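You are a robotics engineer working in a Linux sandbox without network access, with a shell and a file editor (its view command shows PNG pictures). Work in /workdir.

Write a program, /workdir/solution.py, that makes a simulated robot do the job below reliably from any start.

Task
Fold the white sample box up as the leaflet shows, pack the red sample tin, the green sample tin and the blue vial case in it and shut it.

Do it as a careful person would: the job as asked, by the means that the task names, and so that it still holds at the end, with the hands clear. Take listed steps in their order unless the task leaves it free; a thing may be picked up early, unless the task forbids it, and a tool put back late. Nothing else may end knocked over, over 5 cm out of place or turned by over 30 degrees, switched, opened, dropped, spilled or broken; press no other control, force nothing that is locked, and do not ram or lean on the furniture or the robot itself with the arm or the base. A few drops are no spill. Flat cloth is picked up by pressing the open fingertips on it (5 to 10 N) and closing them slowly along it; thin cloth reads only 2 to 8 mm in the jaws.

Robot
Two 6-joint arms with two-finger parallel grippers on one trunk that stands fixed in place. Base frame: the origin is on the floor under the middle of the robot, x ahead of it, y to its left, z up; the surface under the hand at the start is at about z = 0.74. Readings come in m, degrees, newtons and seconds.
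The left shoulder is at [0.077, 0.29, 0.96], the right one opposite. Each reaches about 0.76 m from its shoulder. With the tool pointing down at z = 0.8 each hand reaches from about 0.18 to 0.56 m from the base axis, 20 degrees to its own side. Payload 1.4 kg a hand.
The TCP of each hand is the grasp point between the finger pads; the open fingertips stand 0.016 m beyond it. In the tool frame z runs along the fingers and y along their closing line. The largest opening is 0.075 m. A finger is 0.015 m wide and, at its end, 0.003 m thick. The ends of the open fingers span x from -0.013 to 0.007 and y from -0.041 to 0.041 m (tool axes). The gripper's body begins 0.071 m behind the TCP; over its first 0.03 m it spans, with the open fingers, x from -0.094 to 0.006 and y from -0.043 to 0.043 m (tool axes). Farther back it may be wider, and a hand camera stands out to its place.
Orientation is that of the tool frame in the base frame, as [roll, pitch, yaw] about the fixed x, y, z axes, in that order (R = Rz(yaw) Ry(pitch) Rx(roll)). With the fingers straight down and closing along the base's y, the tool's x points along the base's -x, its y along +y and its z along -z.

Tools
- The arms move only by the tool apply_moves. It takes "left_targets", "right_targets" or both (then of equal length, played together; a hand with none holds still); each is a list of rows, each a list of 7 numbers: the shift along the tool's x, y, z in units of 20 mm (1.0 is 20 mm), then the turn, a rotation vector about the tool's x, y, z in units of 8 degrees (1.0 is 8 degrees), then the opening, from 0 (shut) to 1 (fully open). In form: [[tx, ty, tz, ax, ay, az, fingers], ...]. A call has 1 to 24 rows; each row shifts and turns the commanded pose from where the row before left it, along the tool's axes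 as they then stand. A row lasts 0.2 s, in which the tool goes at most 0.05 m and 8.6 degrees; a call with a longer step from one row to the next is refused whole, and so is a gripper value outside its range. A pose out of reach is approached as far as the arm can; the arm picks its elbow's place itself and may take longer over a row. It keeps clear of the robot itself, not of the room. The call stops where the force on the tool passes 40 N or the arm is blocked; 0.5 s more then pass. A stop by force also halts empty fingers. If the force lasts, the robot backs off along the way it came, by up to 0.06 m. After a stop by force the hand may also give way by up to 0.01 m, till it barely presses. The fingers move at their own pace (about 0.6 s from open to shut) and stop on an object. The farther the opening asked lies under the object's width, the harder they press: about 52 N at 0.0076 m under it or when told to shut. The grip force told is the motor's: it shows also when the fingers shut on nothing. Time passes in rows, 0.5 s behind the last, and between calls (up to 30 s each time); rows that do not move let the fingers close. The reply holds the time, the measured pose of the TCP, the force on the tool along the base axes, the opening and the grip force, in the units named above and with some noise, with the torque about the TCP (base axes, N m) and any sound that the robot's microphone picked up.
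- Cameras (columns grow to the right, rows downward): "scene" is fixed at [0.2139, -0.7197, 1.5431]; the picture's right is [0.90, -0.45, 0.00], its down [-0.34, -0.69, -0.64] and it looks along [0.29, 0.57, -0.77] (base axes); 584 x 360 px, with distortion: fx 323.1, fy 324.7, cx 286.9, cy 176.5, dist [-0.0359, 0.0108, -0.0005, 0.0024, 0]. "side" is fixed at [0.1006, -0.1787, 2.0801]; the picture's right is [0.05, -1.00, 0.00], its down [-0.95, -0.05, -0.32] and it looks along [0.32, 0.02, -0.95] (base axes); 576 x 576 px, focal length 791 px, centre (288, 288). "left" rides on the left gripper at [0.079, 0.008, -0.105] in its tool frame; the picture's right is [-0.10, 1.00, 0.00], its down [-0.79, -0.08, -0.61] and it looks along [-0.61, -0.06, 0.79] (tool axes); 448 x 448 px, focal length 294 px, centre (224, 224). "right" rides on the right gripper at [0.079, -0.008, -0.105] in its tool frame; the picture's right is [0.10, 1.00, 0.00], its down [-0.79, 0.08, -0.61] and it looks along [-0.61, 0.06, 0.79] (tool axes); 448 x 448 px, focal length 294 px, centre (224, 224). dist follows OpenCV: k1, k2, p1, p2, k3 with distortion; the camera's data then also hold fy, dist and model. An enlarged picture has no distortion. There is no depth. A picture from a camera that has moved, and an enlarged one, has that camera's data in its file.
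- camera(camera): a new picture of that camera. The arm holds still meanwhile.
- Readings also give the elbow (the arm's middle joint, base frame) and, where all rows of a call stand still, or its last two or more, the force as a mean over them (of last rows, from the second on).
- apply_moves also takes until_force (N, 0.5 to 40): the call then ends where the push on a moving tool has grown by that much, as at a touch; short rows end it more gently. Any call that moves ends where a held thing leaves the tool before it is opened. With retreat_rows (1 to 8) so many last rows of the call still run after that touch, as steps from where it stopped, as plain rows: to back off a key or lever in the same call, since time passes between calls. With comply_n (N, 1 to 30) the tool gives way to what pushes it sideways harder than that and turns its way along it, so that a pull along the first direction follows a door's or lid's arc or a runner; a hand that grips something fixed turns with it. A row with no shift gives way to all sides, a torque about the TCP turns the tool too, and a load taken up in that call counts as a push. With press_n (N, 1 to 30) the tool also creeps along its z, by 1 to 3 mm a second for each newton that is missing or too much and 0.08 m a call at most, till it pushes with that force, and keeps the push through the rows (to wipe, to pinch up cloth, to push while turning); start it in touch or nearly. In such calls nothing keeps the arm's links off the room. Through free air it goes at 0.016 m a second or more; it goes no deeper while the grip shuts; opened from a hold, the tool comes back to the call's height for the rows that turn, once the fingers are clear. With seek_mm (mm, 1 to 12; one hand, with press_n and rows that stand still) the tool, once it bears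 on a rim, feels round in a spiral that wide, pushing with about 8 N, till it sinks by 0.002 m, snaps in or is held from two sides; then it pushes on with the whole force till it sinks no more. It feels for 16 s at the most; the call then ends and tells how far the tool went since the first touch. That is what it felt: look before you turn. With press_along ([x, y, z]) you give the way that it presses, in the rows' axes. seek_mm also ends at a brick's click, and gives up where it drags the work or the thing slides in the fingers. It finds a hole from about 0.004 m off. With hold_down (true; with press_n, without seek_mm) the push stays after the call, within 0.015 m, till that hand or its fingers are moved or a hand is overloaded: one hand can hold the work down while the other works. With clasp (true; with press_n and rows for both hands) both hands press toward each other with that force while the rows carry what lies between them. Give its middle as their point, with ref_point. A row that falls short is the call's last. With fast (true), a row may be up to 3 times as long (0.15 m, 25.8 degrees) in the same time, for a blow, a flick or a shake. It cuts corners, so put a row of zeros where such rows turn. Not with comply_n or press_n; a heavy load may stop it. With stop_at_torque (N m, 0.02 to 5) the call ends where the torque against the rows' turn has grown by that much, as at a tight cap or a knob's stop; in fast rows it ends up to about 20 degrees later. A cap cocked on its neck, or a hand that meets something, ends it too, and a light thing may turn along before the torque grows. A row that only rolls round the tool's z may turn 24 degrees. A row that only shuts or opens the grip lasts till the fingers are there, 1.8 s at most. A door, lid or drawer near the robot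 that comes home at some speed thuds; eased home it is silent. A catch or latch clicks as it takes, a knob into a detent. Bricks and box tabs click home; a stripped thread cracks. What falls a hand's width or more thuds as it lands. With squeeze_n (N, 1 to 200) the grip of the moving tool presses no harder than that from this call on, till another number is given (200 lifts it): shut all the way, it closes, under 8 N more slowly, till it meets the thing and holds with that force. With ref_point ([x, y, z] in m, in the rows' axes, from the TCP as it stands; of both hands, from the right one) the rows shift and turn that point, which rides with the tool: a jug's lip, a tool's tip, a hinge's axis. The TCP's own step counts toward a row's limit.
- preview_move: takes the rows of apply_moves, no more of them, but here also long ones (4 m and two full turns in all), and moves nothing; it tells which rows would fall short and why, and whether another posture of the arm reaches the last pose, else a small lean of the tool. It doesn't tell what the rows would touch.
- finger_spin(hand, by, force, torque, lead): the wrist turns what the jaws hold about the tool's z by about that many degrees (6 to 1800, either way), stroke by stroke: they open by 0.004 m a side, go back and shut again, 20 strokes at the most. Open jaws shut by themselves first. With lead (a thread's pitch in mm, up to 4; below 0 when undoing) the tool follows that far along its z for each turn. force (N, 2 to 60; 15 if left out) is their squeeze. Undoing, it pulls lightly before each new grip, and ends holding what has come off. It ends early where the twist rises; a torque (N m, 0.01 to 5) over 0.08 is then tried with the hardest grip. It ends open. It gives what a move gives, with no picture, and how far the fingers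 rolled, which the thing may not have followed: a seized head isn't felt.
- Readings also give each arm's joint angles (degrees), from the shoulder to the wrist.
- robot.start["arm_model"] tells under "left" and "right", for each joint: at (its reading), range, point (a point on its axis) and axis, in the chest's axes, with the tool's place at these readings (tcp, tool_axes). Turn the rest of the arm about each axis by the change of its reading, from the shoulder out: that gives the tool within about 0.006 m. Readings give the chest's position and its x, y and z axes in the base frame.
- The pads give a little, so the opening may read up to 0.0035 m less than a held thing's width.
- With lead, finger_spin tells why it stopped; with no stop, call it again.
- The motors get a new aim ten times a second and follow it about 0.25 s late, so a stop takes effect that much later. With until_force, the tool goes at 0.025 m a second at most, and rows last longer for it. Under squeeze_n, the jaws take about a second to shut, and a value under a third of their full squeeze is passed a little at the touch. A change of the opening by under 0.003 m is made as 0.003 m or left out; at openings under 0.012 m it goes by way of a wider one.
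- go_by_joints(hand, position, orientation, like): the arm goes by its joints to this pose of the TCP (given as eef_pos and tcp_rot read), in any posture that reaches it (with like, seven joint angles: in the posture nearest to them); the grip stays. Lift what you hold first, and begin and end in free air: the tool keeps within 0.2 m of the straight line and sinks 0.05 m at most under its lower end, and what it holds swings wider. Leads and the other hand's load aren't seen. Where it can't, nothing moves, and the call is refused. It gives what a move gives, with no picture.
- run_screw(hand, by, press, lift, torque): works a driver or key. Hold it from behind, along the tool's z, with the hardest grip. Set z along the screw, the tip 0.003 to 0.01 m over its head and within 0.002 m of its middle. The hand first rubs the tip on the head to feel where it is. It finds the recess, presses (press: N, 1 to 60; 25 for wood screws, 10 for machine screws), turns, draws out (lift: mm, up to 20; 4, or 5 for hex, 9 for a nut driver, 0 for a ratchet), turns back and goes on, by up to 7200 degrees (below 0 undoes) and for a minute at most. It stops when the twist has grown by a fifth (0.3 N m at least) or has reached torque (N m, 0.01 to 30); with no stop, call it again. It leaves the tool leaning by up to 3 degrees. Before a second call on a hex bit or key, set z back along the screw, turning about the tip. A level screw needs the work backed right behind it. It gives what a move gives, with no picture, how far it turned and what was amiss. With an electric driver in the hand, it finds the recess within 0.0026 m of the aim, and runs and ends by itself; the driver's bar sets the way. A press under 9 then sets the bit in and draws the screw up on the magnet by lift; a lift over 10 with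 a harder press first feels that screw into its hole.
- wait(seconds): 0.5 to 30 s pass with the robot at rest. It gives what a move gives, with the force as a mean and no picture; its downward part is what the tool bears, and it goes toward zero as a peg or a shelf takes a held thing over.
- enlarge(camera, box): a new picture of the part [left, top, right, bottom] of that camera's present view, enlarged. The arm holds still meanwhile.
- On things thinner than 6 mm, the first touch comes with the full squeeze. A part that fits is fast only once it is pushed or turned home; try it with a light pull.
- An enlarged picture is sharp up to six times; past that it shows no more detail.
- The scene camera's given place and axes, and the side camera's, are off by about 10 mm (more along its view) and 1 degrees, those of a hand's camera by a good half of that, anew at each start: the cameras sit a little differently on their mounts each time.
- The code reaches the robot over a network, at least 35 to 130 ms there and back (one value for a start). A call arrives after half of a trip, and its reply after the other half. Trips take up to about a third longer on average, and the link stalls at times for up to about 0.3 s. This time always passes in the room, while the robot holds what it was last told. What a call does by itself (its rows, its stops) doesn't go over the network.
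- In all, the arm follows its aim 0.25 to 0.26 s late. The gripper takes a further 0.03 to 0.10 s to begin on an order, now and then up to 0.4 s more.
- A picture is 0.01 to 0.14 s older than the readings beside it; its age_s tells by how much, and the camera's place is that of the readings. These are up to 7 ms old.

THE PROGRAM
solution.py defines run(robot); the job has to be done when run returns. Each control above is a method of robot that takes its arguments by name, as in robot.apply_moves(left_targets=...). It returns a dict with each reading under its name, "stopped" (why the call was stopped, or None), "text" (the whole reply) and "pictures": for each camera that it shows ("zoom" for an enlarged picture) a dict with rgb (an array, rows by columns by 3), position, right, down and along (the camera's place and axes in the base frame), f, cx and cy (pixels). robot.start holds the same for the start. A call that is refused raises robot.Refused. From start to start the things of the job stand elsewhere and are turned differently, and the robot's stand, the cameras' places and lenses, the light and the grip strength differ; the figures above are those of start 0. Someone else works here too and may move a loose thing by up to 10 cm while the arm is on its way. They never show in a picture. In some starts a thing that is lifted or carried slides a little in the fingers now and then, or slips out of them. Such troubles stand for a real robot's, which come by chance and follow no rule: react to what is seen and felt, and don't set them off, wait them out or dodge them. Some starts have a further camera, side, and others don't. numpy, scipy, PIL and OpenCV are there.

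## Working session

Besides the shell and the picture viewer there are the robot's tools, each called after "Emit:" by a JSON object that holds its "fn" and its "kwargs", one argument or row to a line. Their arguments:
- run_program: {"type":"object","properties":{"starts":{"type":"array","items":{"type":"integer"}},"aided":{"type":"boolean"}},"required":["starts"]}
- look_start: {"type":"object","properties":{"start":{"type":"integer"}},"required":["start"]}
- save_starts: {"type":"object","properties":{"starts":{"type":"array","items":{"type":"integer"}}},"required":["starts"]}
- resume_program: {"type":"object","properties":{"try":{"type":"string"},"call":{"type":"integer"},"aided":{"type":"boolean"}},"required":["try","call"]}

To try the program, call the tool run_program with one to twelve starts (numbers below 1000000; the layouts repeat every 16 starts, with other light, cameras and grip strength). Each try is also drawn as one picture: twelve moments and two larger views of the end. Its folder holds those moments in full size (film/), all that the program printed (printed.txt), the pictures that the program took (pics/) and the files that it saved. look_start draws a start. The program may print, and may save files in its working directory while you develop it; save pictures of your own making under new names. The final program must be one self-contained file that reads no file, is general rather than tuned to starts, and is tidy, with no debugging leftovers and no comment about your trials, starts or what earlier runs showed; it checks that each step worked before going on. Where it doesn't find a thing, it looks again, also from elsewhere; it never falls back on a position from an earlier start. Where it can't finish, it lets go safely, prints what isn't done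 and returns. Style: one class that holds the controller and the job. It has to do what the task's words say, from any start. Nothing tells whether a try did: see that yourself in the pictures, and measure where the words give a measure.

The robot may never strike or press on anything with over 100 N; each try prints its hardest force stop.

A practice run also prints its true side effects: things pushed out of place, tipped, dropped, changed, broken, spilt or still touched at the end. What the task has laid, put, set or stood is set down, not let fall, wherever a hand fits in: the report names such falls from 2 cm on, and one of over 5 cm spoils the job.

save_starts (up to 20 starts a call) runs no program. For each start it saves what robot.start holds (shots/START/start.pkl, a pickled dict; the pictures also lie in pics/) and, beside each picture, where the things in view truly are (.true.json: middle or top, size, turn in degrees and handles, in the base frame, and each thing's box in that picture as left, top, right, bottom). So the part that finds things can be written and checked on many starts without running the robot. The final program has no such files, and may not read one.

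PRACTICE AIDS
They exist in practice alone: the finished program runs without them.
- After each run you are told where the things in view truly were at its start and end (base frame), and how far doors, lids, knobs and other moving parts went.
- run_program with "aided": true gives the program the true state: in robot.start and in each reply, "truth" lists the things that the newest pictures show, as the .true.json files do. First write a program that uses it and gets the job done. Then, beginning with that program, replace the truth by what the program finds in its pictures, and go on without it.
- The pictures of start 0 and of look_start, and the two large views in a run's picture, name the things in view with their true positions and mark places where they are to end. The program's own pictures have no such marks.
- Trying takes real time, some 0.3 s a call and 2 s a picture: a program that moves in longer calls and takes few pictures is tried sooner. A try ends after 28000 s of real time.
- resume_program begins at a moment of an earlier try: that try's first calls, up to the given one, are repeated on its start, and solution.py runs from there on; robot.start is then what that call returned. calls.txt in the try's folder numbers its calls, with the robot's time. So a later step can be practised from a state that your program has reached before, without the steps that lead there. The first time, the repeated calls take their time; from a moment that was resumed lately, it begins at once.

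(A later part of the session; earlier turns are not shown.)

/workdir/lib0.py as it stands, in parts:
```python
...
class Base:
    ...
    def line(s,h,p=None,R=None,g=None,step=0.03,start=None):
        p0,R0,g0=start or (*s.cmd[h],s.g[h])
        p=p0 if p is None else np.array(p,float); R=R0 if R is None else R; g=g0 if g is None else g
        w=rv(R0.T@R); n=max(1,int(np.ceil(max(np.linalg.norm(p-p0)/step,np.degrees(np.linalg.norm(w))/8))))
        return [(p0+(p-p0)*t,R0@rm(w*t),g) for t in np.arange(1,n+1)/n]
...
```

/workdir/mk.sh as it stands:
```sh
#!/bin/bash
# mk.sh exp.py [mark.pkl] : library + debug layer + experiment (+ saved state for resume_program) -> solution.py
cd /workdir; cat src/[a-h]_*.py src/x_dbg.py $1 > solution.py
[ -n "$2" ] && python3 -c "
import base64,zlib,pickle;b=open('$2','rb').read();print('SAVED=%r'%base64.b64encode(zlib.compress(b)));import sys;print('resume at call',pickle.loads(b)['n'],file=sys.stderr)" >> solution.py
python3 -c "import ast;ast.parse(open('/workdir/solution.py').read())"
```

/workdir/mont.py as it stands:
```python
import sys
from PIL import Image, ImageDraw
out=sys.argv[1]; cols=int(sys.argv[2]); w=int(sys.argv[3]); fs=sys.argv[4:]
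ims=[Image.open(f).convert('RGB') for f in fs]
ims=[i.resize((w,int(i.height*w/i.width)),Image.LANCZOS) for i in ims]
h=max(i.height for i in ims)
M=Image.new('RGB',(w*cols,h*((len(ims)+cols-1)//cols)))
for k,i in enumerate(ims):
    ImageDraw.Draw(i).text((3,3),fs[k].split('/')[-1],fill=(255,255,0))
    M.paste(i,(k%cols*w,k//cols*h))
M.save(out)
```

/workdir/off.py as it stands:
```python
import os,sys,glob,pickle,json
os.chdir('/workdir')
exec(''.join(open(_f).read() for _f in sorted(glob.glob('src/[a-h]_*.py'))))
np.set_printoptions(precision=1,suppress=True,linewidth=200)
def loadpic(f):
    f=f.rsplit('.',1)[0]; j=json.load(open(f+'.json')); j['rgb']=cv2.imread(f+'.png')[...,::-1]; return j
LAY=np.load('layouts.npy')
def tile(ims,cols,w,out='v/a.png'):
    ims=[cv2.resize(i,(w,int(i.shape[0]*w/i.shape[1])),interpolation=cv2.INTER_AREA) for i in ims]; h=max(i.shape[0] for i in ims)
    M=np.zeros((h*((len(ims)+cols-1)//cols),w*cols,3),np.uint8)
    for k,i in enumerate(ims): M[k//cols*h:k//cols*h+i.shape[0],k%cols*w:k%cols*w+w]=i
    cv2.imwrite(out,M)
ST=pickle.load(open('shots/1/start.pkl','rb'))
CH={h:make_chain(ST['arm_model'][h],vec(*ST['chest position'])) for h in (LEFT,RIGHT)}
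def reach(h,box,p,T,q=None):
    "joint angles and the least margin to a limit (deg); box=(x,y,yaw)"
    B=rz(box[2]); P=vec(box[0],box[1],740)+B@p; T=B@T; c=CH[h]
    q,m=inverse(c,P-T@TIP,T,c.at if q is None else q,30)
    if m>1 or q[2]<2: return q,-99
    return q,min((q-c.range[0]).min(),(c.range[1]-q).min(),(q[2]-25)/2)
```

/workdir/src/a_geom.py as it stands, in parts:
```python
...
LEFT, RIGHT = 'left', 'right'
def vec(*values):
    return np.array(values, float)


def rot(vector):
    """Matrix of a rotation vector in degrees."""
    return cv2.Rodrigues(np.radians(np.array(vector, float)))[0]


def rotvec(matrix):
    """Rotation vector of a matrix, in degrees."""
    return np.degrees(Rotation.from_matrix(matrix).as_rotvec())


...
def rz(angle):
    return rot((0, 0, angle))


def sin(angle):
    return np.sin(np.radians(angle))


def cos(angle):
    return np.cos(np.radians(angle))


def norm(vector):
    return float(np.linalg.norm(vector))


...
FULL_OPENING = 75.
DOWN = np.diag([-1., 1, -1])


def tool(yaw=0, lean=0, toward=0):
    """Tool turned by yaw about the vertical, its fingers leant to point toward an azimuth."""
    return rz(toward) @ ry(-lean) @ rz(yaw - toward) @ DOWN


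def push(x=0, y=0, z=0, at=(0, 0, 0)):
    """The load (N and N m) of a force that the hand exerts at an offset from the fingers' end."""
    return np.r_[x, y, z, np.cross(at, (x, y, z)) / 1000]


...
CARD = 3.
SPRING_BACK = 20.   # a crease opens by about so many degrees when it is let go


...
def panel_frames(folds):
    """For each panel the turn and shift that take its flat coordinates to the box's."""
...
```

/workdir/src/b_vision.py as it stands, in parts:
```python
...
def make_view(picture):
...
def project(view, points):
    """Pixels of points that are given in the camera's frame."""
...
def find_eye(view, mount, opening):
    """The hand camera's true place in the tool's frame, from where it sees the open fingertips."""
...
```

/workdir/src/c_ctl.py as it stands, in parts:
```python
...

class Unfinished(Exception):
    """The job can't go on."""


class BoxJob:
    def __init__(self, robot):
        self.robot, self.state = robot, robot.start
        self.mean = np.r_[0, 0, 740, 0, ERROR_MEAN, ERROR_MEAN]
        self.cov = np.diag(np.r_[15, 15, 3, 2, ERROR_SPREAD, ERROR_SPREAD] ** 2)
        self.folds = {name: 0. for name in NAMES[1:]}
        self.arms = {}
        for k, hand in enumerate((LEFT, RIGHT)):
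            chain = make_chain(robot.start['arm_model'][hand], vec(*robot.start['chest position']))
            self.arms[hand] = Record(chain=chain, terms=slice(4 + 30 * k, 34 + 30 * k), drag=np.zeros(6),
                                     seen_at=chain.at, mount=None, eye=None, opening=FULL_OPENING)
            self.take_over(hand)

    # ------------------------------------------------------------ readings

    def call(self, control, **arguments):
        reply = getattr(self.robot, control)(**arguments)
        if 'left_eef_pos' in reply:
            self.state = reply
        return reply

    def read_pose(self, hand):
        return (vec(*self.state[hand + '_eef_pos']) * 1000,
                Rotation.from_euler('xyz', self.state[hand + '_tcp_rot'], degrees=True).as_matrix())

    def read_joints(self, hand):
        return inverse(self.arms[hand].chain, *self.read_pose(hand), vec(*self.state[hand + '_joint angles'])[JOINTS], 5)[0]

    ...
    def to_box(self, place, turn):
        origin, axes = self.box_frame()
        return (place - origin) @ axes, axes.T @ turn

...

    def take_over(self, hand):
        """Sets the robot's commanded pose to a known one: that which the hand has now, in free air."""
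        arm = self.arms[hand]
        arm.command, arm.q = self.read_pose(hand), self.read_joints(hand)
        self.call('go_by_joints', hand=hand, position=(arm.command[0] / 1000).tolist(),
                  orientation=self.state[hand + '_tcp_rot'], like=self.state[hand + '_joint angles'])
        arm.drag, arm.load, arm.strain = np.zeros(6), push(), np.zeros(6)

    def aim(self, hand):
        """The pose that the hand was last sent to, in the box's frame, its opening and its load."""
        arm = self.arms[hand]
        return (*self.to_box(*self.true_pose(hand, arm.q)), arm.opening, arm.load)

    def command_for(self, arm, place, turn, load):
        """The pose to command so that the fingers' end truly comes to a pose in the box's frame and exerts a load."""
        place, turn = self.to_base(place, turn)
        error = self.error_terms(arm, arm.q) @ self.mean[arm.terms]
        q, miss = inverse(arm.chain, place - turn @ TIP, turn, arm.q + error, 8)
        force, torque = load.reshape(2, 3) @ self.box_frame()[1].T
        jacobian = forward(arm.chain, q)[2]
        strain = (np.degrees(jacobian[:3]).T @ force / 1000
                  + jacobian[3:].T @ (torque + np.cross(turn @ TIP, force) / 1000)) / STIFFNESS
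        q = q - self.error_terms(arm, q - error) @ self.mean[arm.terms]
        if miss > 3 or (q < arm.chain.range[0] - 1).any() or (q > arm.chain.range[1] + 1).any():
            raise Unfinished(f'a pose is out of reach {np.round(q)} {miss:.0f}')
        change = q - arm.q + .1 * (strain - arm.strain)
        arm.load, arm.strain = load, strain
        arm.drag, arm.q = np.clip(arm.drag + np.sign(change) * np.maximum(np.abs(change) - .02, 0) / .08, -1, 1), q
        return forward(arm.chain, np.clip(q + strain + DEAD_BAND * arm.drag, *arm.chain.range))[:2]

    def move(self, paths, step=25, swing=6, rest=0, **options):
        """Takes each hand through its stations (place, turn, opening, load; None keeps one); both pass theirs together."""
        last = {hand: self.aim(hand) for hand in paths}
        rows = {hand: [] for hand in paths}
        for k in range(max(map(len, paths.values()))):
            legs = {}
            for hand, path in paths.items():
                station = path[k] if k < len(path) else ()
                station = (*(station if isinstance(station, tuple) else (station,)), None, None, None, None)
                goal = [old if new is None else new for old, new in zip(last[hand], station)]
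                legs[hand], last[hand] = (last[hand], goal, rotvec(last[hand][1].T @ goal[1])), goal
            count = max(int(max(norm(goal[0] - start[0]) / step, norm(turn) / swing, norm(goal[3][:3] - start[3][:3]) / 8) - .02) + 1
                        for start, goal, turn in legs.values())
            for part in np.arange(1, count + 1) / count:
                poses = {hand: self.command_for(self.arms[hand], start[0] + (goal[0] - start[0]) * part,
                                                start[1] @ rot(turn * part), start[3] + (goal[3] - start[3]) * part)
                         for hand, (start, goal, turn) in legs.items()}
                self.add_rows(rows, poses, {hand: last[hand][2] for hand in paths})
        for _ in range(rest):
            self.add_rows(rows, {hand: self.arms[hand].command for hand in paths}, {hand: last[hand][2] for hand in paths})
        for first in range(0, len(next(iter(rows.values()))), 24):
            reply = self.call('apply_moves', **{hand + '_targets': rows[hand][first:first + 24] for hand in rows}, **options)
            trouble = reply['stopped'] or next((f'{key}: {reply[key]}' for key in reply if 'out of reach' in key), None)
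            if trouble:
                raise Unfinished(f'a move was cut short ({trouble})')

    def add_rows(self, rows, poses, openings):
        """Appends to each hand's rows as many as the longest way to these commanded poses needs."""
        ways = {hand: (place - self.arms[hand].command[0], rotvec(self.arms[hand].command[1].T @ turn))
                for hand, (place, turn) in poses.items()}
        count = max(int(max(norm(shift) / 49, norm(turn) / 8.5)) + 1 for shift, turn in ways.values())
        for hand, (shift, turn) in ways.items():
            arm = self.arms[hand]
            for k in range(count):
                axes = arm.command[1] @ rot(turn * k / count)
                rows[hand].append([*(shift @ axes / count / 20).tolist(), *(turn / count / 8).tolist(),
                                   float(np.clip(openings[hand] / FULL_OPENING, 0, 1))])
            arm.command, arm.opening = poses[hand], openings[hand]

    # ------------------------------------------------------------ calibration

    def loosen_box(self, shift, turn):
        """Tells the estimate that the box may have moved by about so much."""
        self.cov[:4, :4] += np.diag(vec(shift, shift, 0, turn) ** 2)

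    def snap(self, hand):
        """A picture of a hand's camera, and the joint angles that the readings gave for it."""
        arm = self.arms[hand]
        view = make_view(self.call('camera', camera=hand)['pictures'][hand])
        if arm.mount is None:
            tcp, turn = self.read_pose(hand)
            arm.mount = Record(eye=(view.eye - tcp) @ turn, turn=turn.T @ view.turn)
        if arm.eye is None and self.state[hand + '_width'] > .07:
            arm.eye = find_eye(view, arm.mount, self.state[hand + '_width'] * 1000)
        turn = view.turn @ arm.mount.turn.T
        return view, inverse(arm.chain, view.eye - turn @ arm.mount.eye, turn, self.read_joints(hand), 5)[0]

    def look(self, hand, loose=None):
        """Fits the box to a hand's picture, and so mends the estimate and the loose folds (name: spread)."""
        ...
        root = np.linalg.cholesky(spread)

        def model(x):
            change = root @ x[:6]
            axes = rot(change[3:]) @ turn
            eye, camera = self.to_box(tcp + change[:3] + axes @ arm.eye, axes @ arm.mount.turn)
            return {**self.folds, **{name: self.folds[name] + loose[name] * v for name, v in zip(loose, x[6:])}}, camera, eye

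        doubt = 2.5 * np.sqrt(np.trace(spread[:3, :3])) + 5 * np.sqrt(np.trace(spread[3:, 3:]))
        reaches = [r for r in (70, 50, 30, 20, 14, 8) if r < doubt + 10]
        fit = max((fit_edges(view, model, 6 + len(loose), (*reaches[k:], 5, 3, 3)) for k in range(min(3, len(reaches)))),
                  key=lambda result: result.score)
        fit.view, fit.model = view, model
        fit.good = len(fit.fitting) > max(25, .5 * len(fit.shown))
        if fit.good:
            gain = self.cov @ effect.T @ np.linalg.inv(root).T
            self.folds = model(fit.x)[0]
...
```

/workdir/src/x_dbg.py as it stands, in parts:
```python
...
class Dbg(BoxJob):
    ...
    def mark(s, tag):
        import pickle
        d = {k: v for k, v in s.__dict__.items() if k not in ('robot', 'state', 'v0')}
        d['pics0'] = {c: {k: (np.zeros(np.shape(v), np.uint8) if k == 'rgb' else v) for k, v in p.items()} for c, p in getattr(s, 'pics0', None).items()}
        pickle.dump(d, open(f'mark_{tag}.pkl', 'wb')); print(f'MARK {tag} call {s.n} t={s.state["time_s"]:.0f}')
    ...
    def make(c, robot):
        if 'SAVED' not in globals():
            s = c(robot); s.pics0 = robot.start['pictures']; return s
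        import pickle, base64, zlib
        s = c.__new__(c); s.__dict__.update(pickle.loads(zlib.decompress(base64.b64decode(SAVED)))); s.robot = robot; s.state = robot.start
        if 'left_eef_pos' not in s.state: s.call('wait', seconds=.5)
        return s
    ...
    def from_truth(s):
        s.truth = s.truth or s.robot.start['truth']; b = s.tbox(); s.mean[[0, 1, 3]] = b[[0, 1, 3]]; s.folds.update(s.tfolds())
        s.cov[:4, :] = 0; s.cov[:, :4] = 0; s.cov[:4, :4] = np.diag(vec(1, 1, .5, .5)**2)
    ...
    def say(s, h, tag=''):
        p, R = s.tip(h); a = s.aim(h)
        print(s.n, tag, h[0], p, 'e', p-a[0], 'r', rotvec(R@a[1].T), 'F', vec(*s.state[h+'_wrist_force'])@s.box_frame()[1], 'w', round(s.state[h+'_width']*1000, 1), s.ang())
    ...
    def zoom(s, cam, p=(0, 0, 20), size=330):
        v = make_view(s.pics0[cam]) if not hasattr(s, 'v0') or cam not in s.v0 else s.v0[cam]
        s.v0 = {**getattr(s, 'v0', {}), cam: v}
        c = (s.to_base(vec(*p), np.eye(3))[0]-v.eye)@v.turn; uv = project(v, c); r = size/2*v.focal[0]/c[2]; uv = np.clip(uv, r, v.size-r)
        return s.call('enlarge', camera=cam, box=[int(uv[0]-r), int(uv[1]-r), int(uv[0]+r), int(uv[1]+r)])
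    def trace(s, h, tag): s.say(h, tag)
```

View /workdir/v/a.png

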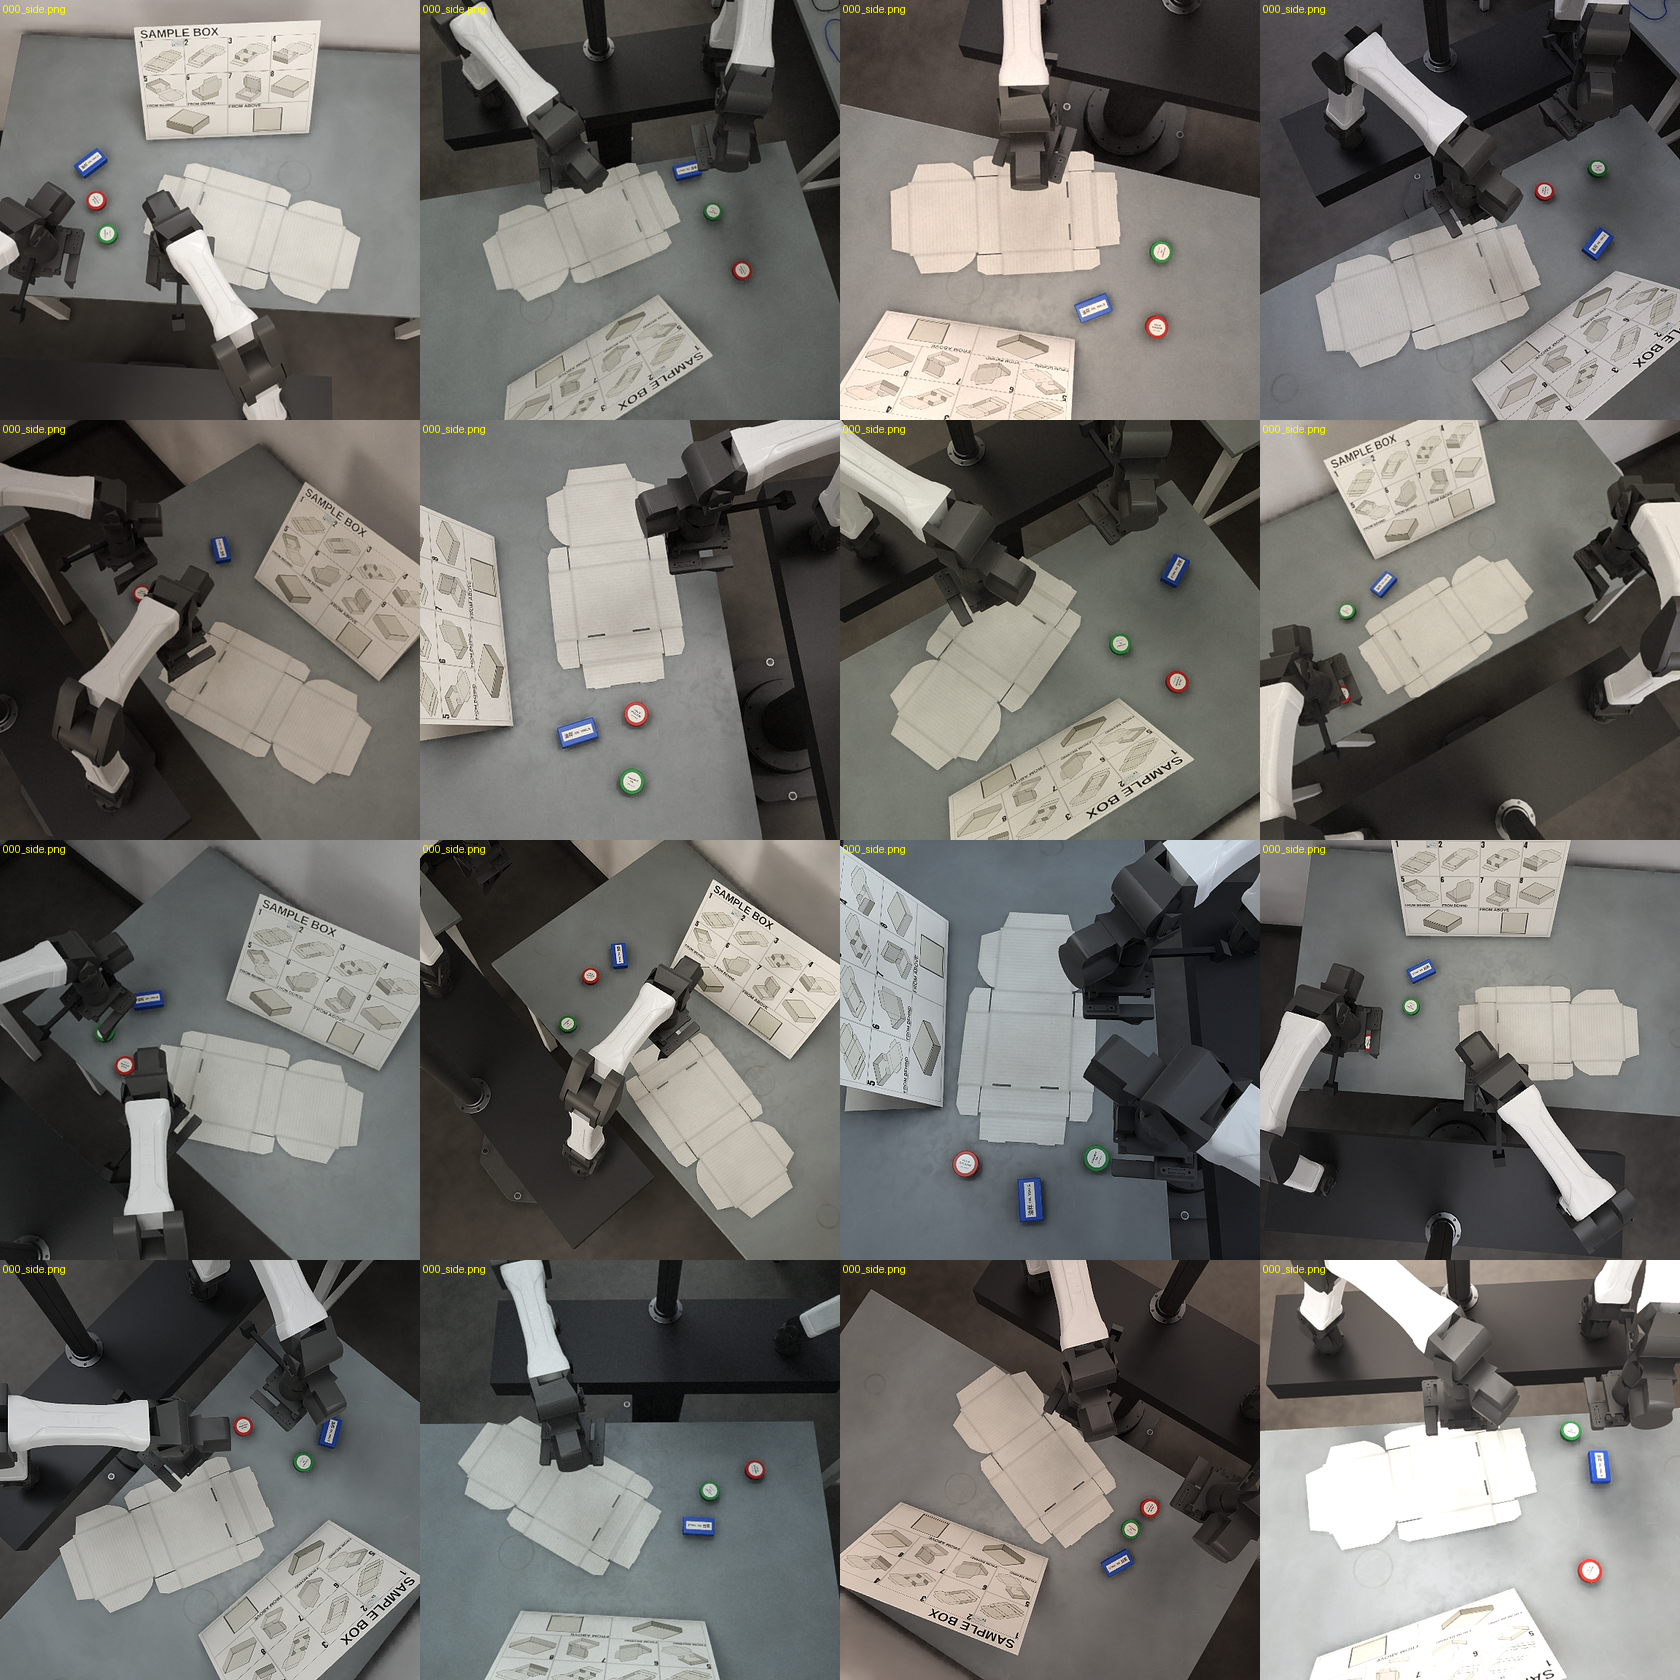

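```bash
cd /workdir && cat > /tmp/r3.py <<'EOF'
exec(open('/workdir/off.py').read())
ims=[]
for n in range(16):
    xs=np.arange(760,150,-3.); ys=np.arange(600,-700,-3.)
    P=np.stack([*np.meshgrid(xs,ys,indexing='ij'),np.full((len(xs),len(ys)),740.)],-1)
    out=None
    for c in ('scene','side'):
        v=make_view(loadpic(f'shots/{n}/pics/000_{c}.png')); loc=(P-v.eye)@v.turn; uv=project(v,loc).astype(np.float32)
        im=cv2.remap(np.ascontiguousarray(v.rgb[...,::-1]),uv[...,0],uv[...,1],cv2.INTER_LINEAR)
        ok=(uv>0).all(-1)&(uv<v.size-1).all(-1)
        out=im if out is None else np.where(ok[...,None],im,out)
    out=out.copy()
    for y in (400,300,200,0,-200,-400): cv2.line(out,(int((600-y)/3),0),(int((600-y)/3),8 if y!=300 else 203),(0,255,255),1)
    for x in (600,300): cv2.line(out,(0,int((760-x)/3)),(433,int((760-x)/3)),(0,255,255),1)
    cv2.putText(out,str(n),(400,20),0,.6,(0,0,255),2); ims.append(out)
tile(ims,4,433)
EOF
python3 /tmp/r3.py
```

```text
(no output)
```

View /workdir/v/a.png

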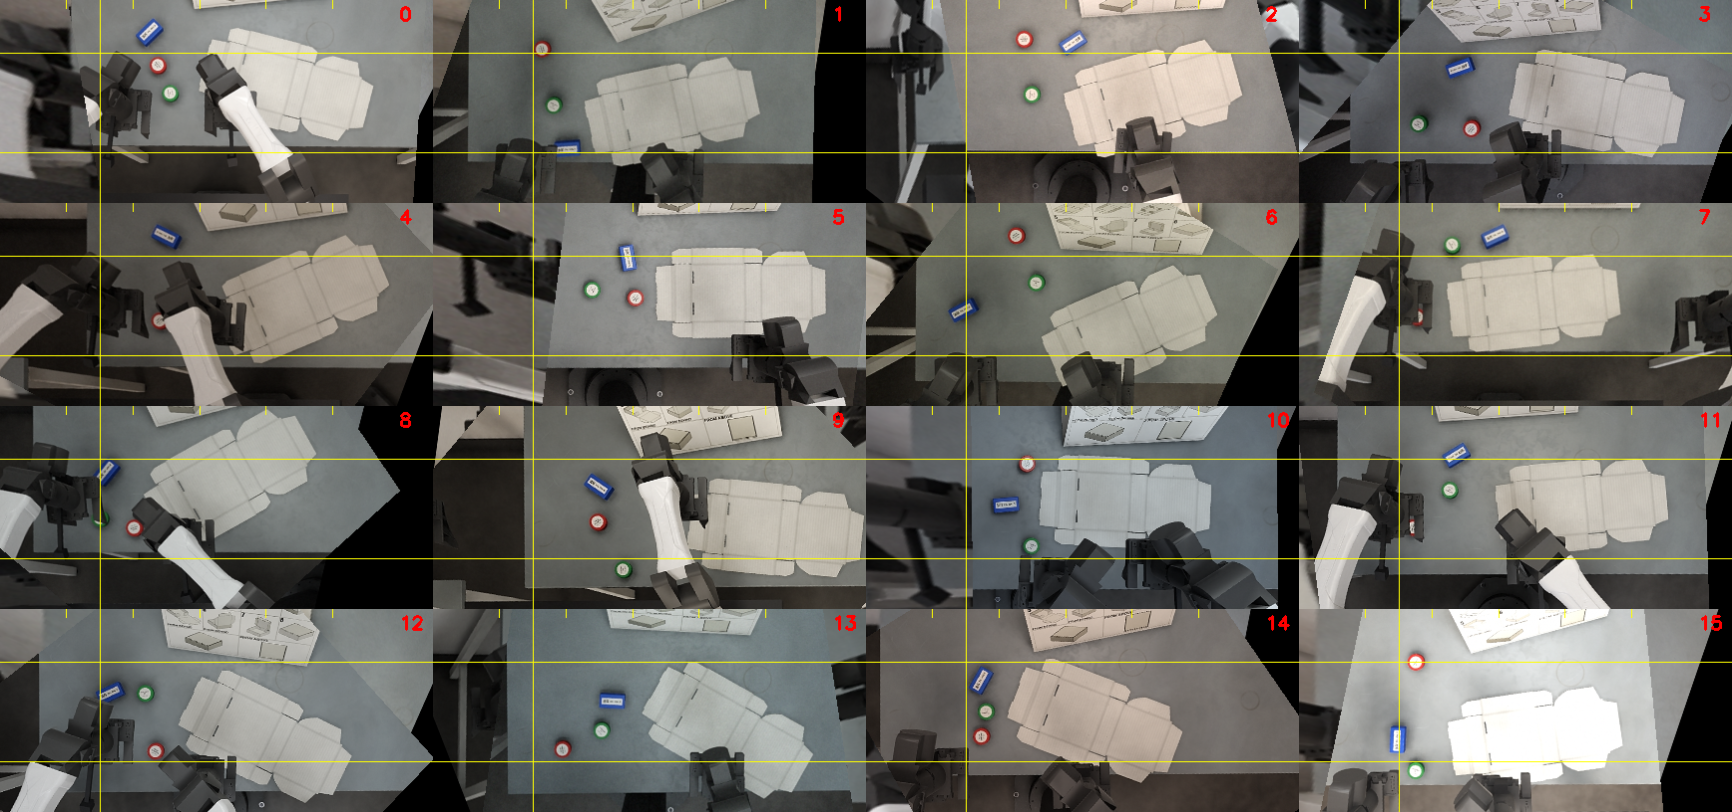

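```bash
cd /workdir
python3 mont.py v/a.png 3 448 runs/019_start15/pics/025_left.png runs/019_start15/pics/015_right.png runs/019_start15/pics/000_left.png
```

```text
(no output)
```

View /workdir/v/a.png

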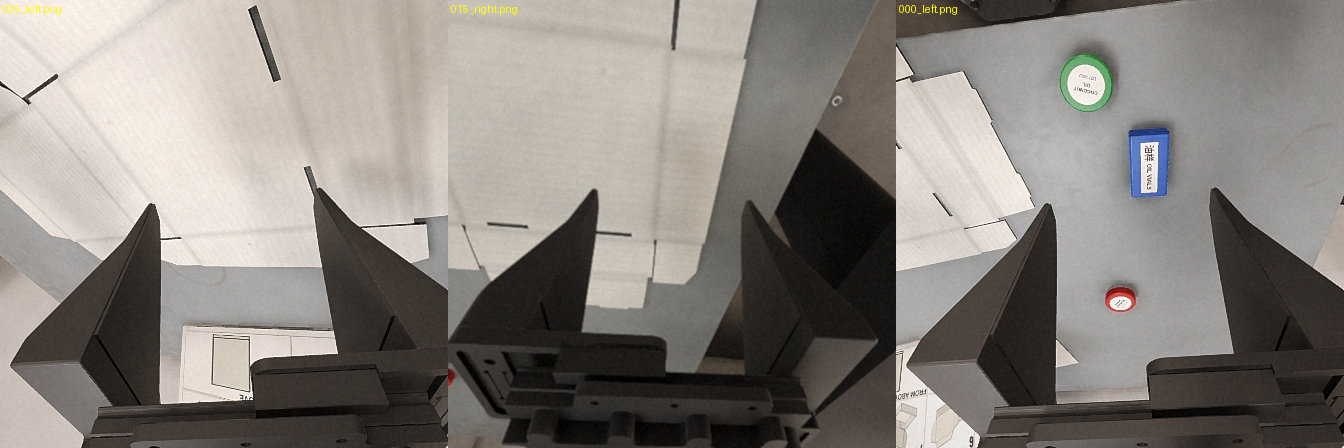

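```bash
cd /workdir && cp -r src old/src_ctx2 && python3 - <<'EOF'
import re
p='src/c_ctl.py'; s=open(p).read()
s=s.replace('''class Unfinished(Exception):
    """The job can't go on."""
''','''class Unfinished(Exception):
    """The job can't go on."""


class Mishap(Exception):
    """A step went wrong; it may be tried again."""
''')
s=s.replace("raise Unfinished(f'a pose is out of reach {np.round(q)} {miss:.0f}')","raise Mishap(f'a pose is out of reach {np.round(q)} {miss:.0f}')")
a=s.index('    def take_over'); b=s.index('    def aim')
s=s[:a]+'''    def resync(self, hand):
        """Takes the measured pose as the commanded one, as the robot does after a stop."""
        arm = self.arms[hand]
        arm.command, arm.q = self.read_pose(hand), self.read_joints(hand)
        arm.drag, arm.load, arm.strain = np.zeros(6), push(), np.zeros(6)

    def take_over(self, hand):
        """Sets the robot's commanded pose to a known one: that which the hand has now, in free air."""
        self.resync(hand)
        self.call('go_by_joints', hand=hand, position=self.state[hand + '_eef_pos'],
                  orientation=self.state[hand + '_tcp_rot'], like=self.state[hand + '_joint angles'])

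'''+s[b:]
a=s.index('    def move('); b=s.index('    def add_rows')
s=s[:a]+'''    def move(self, paths, step=25, swing=6, rest=0, **options):
        """Takes each hand through its stations (place, turn, opening, load; None keeps one); both pass theirs together."""
        before = {hand: Record(**vars(arm)) for hand, arm in self.arms.items()}
        try:
            rows = self.plan(paths, step, swing, rest)
        except Mishap:
            for hand, arm in before.items():
                vars(self.arms[hand]).update(vars(arm))
            raise
        heard = ''
        for first in range(0, len(next(iter(rows.values()))), 24):
            reply = self.call('apply_moves', **{hand + '_targets': rows[hand][first:first + 24] for hand in rows}, **options)
            trouble = reply['stopped'] or next((f'{key}: {reply[key]}' for key in reply if 'out of reach' in key), None)
            if trouble:
                for hand in rows:
                    self.resync(hand)
                raise Mishap(f'a move was cut short ({trouble})')
            heard += reply['text']
        return heard

    def plan(self, paths, step, swing, rest):
        last = {hand: self.aim(hand) for hand in paths}
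        rows = {hand: [] for hand in paths}
        for k in range(max(map(len, paths.values()))):
            legs = {}
            for hand, path in paths.items():
                station = path[k] if k < len(path) else ()
                station = (*(station if isinstance(station, tuple) else (station,)), None, None, None, None)
                goal = [old if new is None else new for old, new in zip(last[hand], station)]
                legs[hand], last[hand] = (last[hand], goal, rotvec(last[hand][1].T @ goal[1])), goal
            count = max(int(max(norm(goal[0] - start[0]) / step, norm(turn) / swing, norm(goal[3][:3] - start[3][:3]) / 8) - .02) + 1
                        for start, goal, turn in legs.values())
            for part in np.arange(1, count + 1) / count:
                poses = {hand: self.command_for(self.arms[hand], start[0] + (goal[0] - start[0]) * part,
                                                start[1] @ rot(turn * part), start[3] + (goal[3] - start[3]) * part)
                         for hand, (start, goal, turn) in legs.items()}
                self.add_rows(rows, poses, {hand: last[hand][2] for hand in paths})
        for _ in range(rest):
            self.add_rows(rows, {hand: self.arms[hand].command for hand in paths}, {hand: last[hand][2] for hand in paths})
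        return rows

'''+s[b:]
s=s.replace('''    # ------------------------------------------------------------ calibration
''','''    def travel(self, goals, height=85, rest=1):
        """Takes hands to (place, turn, opening) by way of a height at which they pass over the box."""
        paths = {}
        for hand, (place, turn, opening) in goals.items():
            start = self.aim(hand)[0]
            paths[hand] = [(vec(*start[:2], max(start[2], height)), None, None, push()),
                           (vec(*place[:2], max(place[2], height)), turn, opening), vec(*place)]
        self.move(paths, step=40, swing=8.3, rest=rest)

    # ------------------------------------------------------------ calibration
''')
s=s.replace("doubt = 2.5 * np.sqrt(np.trace(spread[:3, :3])) + 5 * np.sqrt(np.trace(spread[3:, 3:]))",
"doubt = 2.5 * np.sqrt(np.trace(spread[:3, :3])) + 5 * np.sqrt(np.trace(spread[3:, 3:])) + 2 * max(loose.values(), default=0)")
s=s.replace('''            self.take_over(hand)

    # ------------------------------------------------------------ readings''','''            self.find_mount(hand, make_view(robot.start['pictures'][hand]))
        for hand in self.arms:
            self.take_over(hand)

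    # ------------------------------------------------------------ readings''')
a=s.index('    def snap'); b=s.index('        turn = view.turn @ arm.mount.turn.T')
s=s[:a]+'''    def find_mount(self, hand, view):
        """Notes where the hand's camera is said to sit and, once both open fingertips show, where it truly sits."""
        arm = self.arms[hand]
        if arm.mount is None:
            tcp, turn = self.read_pose(hand)
            arm.mount = Record(eye=(view.eye - tcp) @ turn, turn=turn.T @ view.turn)
        if arm.eye is None and self.state[hand + '_width'] > .07:
            arm.eye = find_eye(view, arm.mount, self.state[hand + '_width'] * 1000)

    def snap(self, hand):
        """A picture of a hand's camera, and the joint angles that the readings gave for it."""
        arm = self.arms[hand]
        view = make_view(self.call('camera', camera=hand)['pictures'][hand])
        self.find_mount(hand, view)
'''+s[b:]
open(p,'w').write(s)
p='src/a_geom.py'; s=open(p).read()
s=s.replace("DOWN = np.diag([-1., 1, -1])","DOWN = np.diag([-1., 1, -1])\nUP = vec(0, 0, 1)")
s=s.replace('''SPRING_BACK = 20.   # a crease opens by about so many degrees when it is let go
''','''

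def set_angle(peak):
    """The angle that a crease keeps after it was held at peak for some seconds."""
    return max(2 * peak / 3 - 9, min(peak, 8))
''')
open(p,'w').write(s)
EOF
cat > src/d_fold.py <<'EOF'

    # ------------------------------------------------------------ moving the blank

    def drag(self, hand, spot, goal):
        """Slides the box toward goal (x, y, yaw in the base frame) under two fingertips pressed on it at spot."""
        start, turn, spot = self.mean[[0, 1, 3]], tool(-self.mean[3] / 2), vec(*spot, CARD)
        shift, twist = vec(*(goal[:2] - start[:2]), 0) @ rz(start[2]), goal[2] - start[2]
        way = shift + rz(twist) @ spot - spot
        pull = way / max(norm(way), 10) * 8
        self.travel({hand: (spot + 25 * UP, turn, FULL_OPENING)}, height=40, rest=0)
        self.move({hand: [spot, (None, None, None, push(z=-15)), (None, None, None, push(*pull[:2], -15)),
                          (spot + 1.25 * way, rz(1.25 * twist) @ turn), (None, None, None, push())]}, step=15, swing=3)
        self.move({hand: [spot + 1.25 * way + 70 * UP]}, step=35, rest=1)
        self.mean[[0, 1, 3]] = goal
        self.loosen_box(3 + .15 * norm(way), 2 + .25 * abs(twist))

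    # ------------------------------------------------------------ folding

    def pinch(self, hand, hinge, outward, length, yaw, roll=35):
        """Lifts a flat panel's edge off the table with one hand.

        One fingertip pins the card inside the crease; the other pad is squeezed against the panel's edge
        and carries it up as the hand rolls about the pinning tip.
        """
        out, inset = rz(outward)[:, 0], FULL_OPENING - 6 - length
        pin = vec(*hinge, CARD) - inset * out

        def station(lean, width, opening, force, share=1.):
            half = (out * cos(lean) + UP * sin(lean)) * width / 2
            return pin + half, tool(yaw, lean, outward), opening, push(z=-force, at=-half * share)

        def fold(lean):
            return lean + np.degrees(np.arcsin(inset * sin(lean) / length))

        down = station(-2.3, FULL_OPENING, FULL_OPENING, 0)
        self.move({hand: [(down[0] + 25 * UP, *down[1:]), down, station(-2.3, FULL_OPENING, FULL_OPENING, 22, .3)]}, step=15)
        self.trace(hand, 'down')
        path = [station(-2.3, width, 40, 22, .3) for width in (74, 72, 70, 69, 69)]
        for lean in np.linspace(3, roll, 7):
            width = inset * cos(lean) + length * cos(fold(lean) - lean)
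            path.append(station(lean, width, 40, 25))
        self.move({hand: path}, swing=8, rest=1, squeeze_n=12)
        self.trace(hand, 'rolled')
        self.move({hand: [station(roll, width + 5, FULL_OPENING, 12), station(roll, FULL_OPENING, FULL_OPENING, 12),
                          station(10, FULL_OPENING, FULL_OPENING, 0), (down[0] + 70 * UP, tool(yaw))]},
                  step=35, swing=8, rest=1, squeeze_n=200)
        self.loosen_box(3, 1)
        return set_angle(fold(roll))

    def hold(self, hand, spot, turn):
        """Holds the card down with the shut fingers."""
        self.travel({hand: (vec(*spot, 30), turn, 0)}, rest=0)
        self.move({hand: [vec(*spot, CARD + 1), (None, None, None, push(z=-17))]}, step=12)

    def sweep(self, hand, hinge, outward, length, turn, offset, angle, peak):
        """Pushes a lifted panel over to peak with the shut fingers, sets the crease and eases it back."""
        out, hinge = rz(outward)[:, 0], vec(*hinge, CARD / 2)
        grip = np.clip(length * sin(angle) - 6, 6, 10)

        def station(fold, force):
            along, normal = out * cos(fold) + UP * sin(fold), out * sin(fold) - UP * cos(fold)
            depth = np.interp(fold, (60, 90), (grip, 11))
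            if fold < 90:
                return hinge + length * along + CARD / 2 * normal - depth * UP + offset * out, turn, 0, push(*(-force * out))
            return hinge + (length - depth) * along + (CARD / 2 + offset * sin(fold)) * normal, turn, 0, push(*(-force * normal))

        start = station(angle, 0)[0]
        self.travel({hand: (start + 14 * out + 30 * UP, turn, 0)}, rest=0)
        self.move({hand: [start + 14 * out]}, step=12, rest=1)
        self.trace(hand, 'low')
        self.move({hand: [start, *(station(fold, 5) for fold in np.linspace(angle, peak, int((peak - angle) / 9) + 2))]}, step=8)
        self.call('wait', seconds=4)
        self.trace(hand, 'peak')
        back = set_angle(peak) - 20
        self.move({hand: [station(fold, 0) for fold in np.linspace(peak, back, 7)] + [station(back, 0)[0] + 8 * out + 40 * UP]}, step=15)
        self.loosen_box(3, 1.5)
        return set_angle(peak)

    def fold_ear(self, hand, side, end, peak=148):
        """Turns an ear in with one finger while the other backs the side wall, and sets the crease."""
        turn, wall = tool(-90 * end, 18, -90 * end), 86.5

        def station(fold, opening=None, clear=0):
            reach = CARD / 2 + clear + 9 * max(cos(fold), 0) + 9 * sin(fold)
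            x, y = -38 * sin(fold) + reach * cos(fold), 38 * cos(fold) + reach * sin(fold)
            opening = opening or max(CARD / 2 - x, 10)
            return vec(side * (wall + x + opening / 2), end * (78.2 + y), 22), turn, opening

        start = station(0, 60, 16)
        self.travel({hand: start}, rest=0)
        self.trace(hand, 'ear low')
        self.move({hand: [station(fold, 60) for fold in range(0, 91, 15)]
                   + [station(105, 52), *(station(fold) for fold in np.linspace(120, peak, 4))]}, step=12)
        self.call('wait', seconds=4)
        self.trace(hand, 'ear peak')
        last = station(70, 40, 2)
        self.move({hand: [station(fold) for fold in (135, 120, 105)] + [station(90, 44), last, last[0] + 60 * UP]}, step=15)
        self.loosen_box(2, 1)
        return set_angle(peak)

    def roll_front(self, hand, turn):
        """Raises the front wall by its inner wall, rolls that over the ears and squeezes the tabs home."""
        lifted = self.folds['inner']

        def tip(folds, depth):
            frame, total = panel_frames(folds)['inner'], sum(folds.values())
            if total < 90:
                return frame[0] @ vec(0, 183.9, 0) + frame[1] + vec(0, 3.5, -depth)
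            return frame[0] @ vec(0, 183.9 - depth, -2) + frame[1]

        grip = np.clip(46.4 * sin(lifted) - 6, 6, 10)
        path = []
        for part in np.linspace(0, 1, 17):
            folds = {'front': 90 * part, 'top': 45 * part, 'inner': lifted + (45 - lifted) * part}
            total, opening = sum(folds.values()), np.interp(part, (.15, .75), (0, 58))
            force = np.interp(total, (40, 90), (3, 1)) * vec(0, -sin(max(total, 90)), cos(max(total, 90)))
            path.append((tip(folds, np.interp(total, (60, 90), (grip, 11))) + (0, opening / 2, 0), turn, opening, push(*force)))
        self.travel({hand: (path[0][0] + (0, 14, 30), turn, 0)}, rest=0)
        self.move({hand: [path[0][0] + (0, 14, 0)]}, step=12, rest=1)
        self.move({hand: path[:9]}, step=10)
        self.trace(hand, 'half')
        self.move({hand: path[9:]}, step=10)
        self.trace(hand, 'over')
        path = []
        for fold in np.linspace(0, 90, 10):
            inner = vec(0, 74.7 - 36 * cos(fold) - 1.5 * sin(fold), 50.5 - 36 * sin(fold) + 1.5 * cos(fold))
            opening = np.interp(fold, (0, 60), (97, 83.1)) - inner[1]
            path.append((inner + (0, opening / 2, 0), turn, opening, push(z=-4 * cos(fold))))
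        for k in (0, 3, 6):
            self.move({hand: path[k:k + 3 + (k == 6)]}, step=8)
            self.trace(hand, 'down')
        self.move({hand: [(None, None, 0)]}, rest=2)
        self.trace(hand, 'squeezed')
        self.move({hand: [(None, None, 30)]}, rest=2)
        self.move({hand: [self.aim(hand)[0] + 80 * UP]})
EOF
cat > exp/q1.py <<'EOF'


def run(robot):
    s = Dbg.make(robot); R = RIGHT; L = LEFT; S = vec(395, -50, 0)
    if 'SAVED' not in globals():
        s.from_truth(); print('eyes', [a.eye for a in s.arms.values()])
        s.travel({L: (s.to_box(vec(330, 280, 900), DOWN)[0], tool(0), 75), R: (vec(-20, -40, 80), tool(0), 75)}, rest=3); s.look(R)
        for it in range(4):
            d = S-s.mean[[0, 1, 3]]
            if norm(d[:2]) < 10 and abs(d[2]) < 3: break
            s.drag(R, (0, -30), S); s.say(R, 'drag'); s.look(R); s.say(R)
        for sg, nm in ((1, 'far side'), (-1, 'near side')):
            s.travel({R: (vec(sg*104, -30, 70), tool(90), 75)}, height=70, rest=2); s.look(R)
            s.folds[nm] = s.pinch(R, (sg*86.5, -30), 90-90*sg, 49.3, 90); s.look(R, {nm: 8}); s.say(R, 'pinched')
        s.mark('pinched')
    s.travel({R: (vec(0, -220, 100), tool(0), 75), L: (vec(0, 110, 80), tool(0, 25, -60), 75)}, rest=2); s.look(L)
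    s.hold(L, (0, 68), tool(0, 30, -70)); s.say(L, 'hold')
    for nm, sg, turn, off in (('far side', 1, tool(0, 18, 35), 8), ('near side', -1, tool(80, 10, 0), 4)):
        s.travel({R: (vec(sg*110, -45, 80), turn, 0)}, rest=2); s.look(R, {nm: 3})
        s.folds[nm] = s.sweep(R, (sg*86.5, -45), 90-90*sg, 49.3, turn, off, s.folds[nm], 142); s.say(R, 'swept'); s.look(R, {nm: 8})
    s.zoom('scene'); s.mark('sides')
EOF
./mk.sh exp/q1.py
```

```text
(no output)
```

Emit:
{"fn": "run_program", "kwargs": {
  "starts": [15],
  "aided": true
}}

```text
start 15: the program crashed; ended at 21 s after 12 calls; force stops 0; side effects: none; picture: runs/021_start15/film.png
truly, at the start (base frame, m): white sample box middle [0.353, -0.045, 0.741], turned -172.0 degrees; red sample tin middle [0.588, 0.24, 0.75], turned 145.0 degrees; white sample box inside top [0.353, -0.047, 0.743], turned -172.0 degrees; green sample tin middle [0.267, 0.242, 0.75], turned -108.0 degrees; blue vial case middle [0.358, 0.295, 0.75], turned -3.0 degrees; white sample box right side middle [0.243, -0.061, 0.741], turned to 0.0 degrees (shut 90.0, open 0.0); white sample box right front ear middle [0.228, 0.045, 0.741], turned to -0.0 degrees (shut 90.0, open 0.0); white sample box front wall middle [0.338, 0.06, 0.741], turned to -0.0 degrees (shut 90.0, open 0.0); white sample box wall top middle [0.334, 0.088, 0.741], turned to -0.0 degrees (shut 90.0, open 0.0); white sample box inner wall middle [0.33, 0.115, 0.741], turned to 0.0 degrees (shut 90.0, open 0.0); white sample box right back ear middle [0.258, -0.166, 0.741], turned to 0.0 degrees (shut 90.0, open 0.0); white sample box back wall middle [0.368, -0.15, 0.741], turned to -0.0 degrees (shut 90.0, open 0.0);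 white sample box left side middle [0.463, -0.029, 0.741], turned to 0.0 degrees (shut 90.0, open 0.0); white sample box left front ear middle [0.447, 0.077, 0.741], turned to -0.0 degrees (shut 90.0, open 0.0); white sample box left back ear middle [0.478, -0.134, 0.741], turned to 0.0 degrees (shut 90.0, open 0.0); white sample box right lid wing middle [0.283, -0.268, 0.741], turned to 0.0 degrees (shut 90.0, open 0.0)
truly, at the end (base frame, m): white sample box middle [0.395, -0.046, 0.741], turned -176.0 degrees; red sample tin middle [0.588, 0.24, 0.75], turned 145.0 degrees; white sample box inside top [0.396, -0.048, 0.743], turned -176.0 degrees; green sample tin middle [0.267, 0.242, 0.75], turned -108.0 degrees; blue vial case middle [0.358, 0.295, 0.75], turned -3.0 degrees; white sample box left side middle [0.505, -0.039, 0.751], turned to 21.8 degrees (shut 90.0, open 0.0); white sample box left back ear middle [0.512, -0.144, 0.751], turned to 0.4 degrees (shut 90.0, open 0.0); white sample box back wall middle [0.403, -0.152, 0.742], turned to 0.1 degrees (shut 90.0, open 0.0); white sample box left front ear middle [0.497, 0.069, 0.751], turned to -0.0 degrees (shut 90.0, open 0.0); white sample box front wall middle [0.388, 0.06, 0.742], turned to 0.5 degrees (shut 90.0, open 0.0); white sample box left lid wing middle [0.511, -0.249, 0.742], turned to 0.0 degrees (shut 90.0, open 0.0); white sample box wall top middle [0.386, 0.087, 0.742], turned to -0.0 degrees (shut 90.0, open 0.0); white sample box lid middle [0.41, -0.253, 0.742], turned to -0.1 degrees (shut 90.0, open 0.0); white sample box right side middle [0.285, -0.054, 0.742], turned to 0.4 degrees (shut 90.0, open 0.0); white sample box inner wall middle [0.384, 0.115, 0.742], turned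 to -0.0 degrees (shut 90.0, open 0.0); white sample box right back ear middle [0.292, -0.16, 0.742], turned to 0.3 degrees (shut 90.0, open 0.0)
truly, parts that move: white sample box right side turns from 90 (shut) to 0 (open) degrees: 0 at the start, 0 to 0.4 on the way, 0.4 at the end; white sample box right front ear turns from 90 (shut) to 0 (open) degrees: -0 at the start, -0 to 0.2 on the way, 0.2 at the end; white sample box front wall turns from 90 (shut) to 0 (open) degrees: -0 at the start, -0 to 0.5 on the way, 0.5 at the end; white sample box wall top turns from 90 (shut) to 0 (open) degrees: -0 at the start, -0 to -0 on the way, -0 at the end; white sample box inner wall turns from 90 (shut) to 0 (open) degrees: 0 at the start, 0 to 0 on the way, -0 at the end; white sample box right back ear turns from 90 (shut) to 0 (open) degrees: 0 at the start, 0 to 0.4 on the way, 0.3 at the end; white sample box back wall turns from 90 (shut) to 0 (open) degrees: -0 at the start, -0 to 0.1 on the way, 0.1 at the end; white sample box left side turns from 90 (shut) to 0 (open) degrees: 0 at the start, 0 to 21.8 on the way, 21.8 at the end
eyes [array([  78. ,    2.8, -101.7]), array([  83. ,   -8.3, -111.7])]
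4 look r ok 159 / 168 dp [-1.8 -9.5 -2.1] dr [-1.2  2.8  0.2] 
7 drag r [ 11.  -30.1  77.3] e [1.5 1.2 4.3] r [ 0.3 -0.9 -0.1] F [-0.5 -0.7 -0.4] w 74.9  | d [11.  5.  0.5 3. ] t0
8 look r ok 151 / 154 dp [-9.8 -1.2  0.6] dr [ 0.2 -0.  -2.9] 
8  r [  1.2 -31.3  77.9] e [1.5 1.1 4.3] r [ 0.3 -0.9 -0.1] F [-0.5 -0.7 -0.4] w 74.9  | d [2.7 3.3 0.5 0.1] t0
10 look r ok 191 / 199 dp [-0.9 -2.2  0.6] dr [-0.7  0.1  0.2] 
11 down r [101.9 -25.7  -6.3] e [-2.3  4.3 -7.8] r [0.7 0.3 0.2] F [-5.1  0.1 23.4] w 74.9  | d [ 2.6 3.2 -0.5 0.2] t0
   MSG 12 stops so far: 1
   MSG 12 stopped in row 13 (right hand): the arm was blocked (hand on something outside); the commanded pose is now the measured one
Traceback (most recent call last):
  File "solution.py", line 794, in run
    s.folds[nm] = s.pinch(R, (sg*86.5, -30), 90-90*sg, 49.3, 90); s.look(R, {nm: 8}); s.say(R, 'pinched')
                  ~~~~~~~^^^^^^^^^^^^^^^^^^^^^^^^^^^^^^^^^^^^^^^
  File "solution.py", line 623, in pinch
    self.move({hand: path}, swing=8, rest=1, squeeze_n=12)
    ~~~~~~~~~^^^^^^^^^^^^^^^^^^^^^^^^^^^^^^^^^^^^^^^^^^^^^
  File "solution.py", line 472, in move
    raise Mishap(f'a move was cut short ({trouble})')
<run_path>.Mishap: a move was cut short (stopped in row 13 (right hand): the arm was blocked (hand on something outside); the commanded pose is now the measured one)
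```

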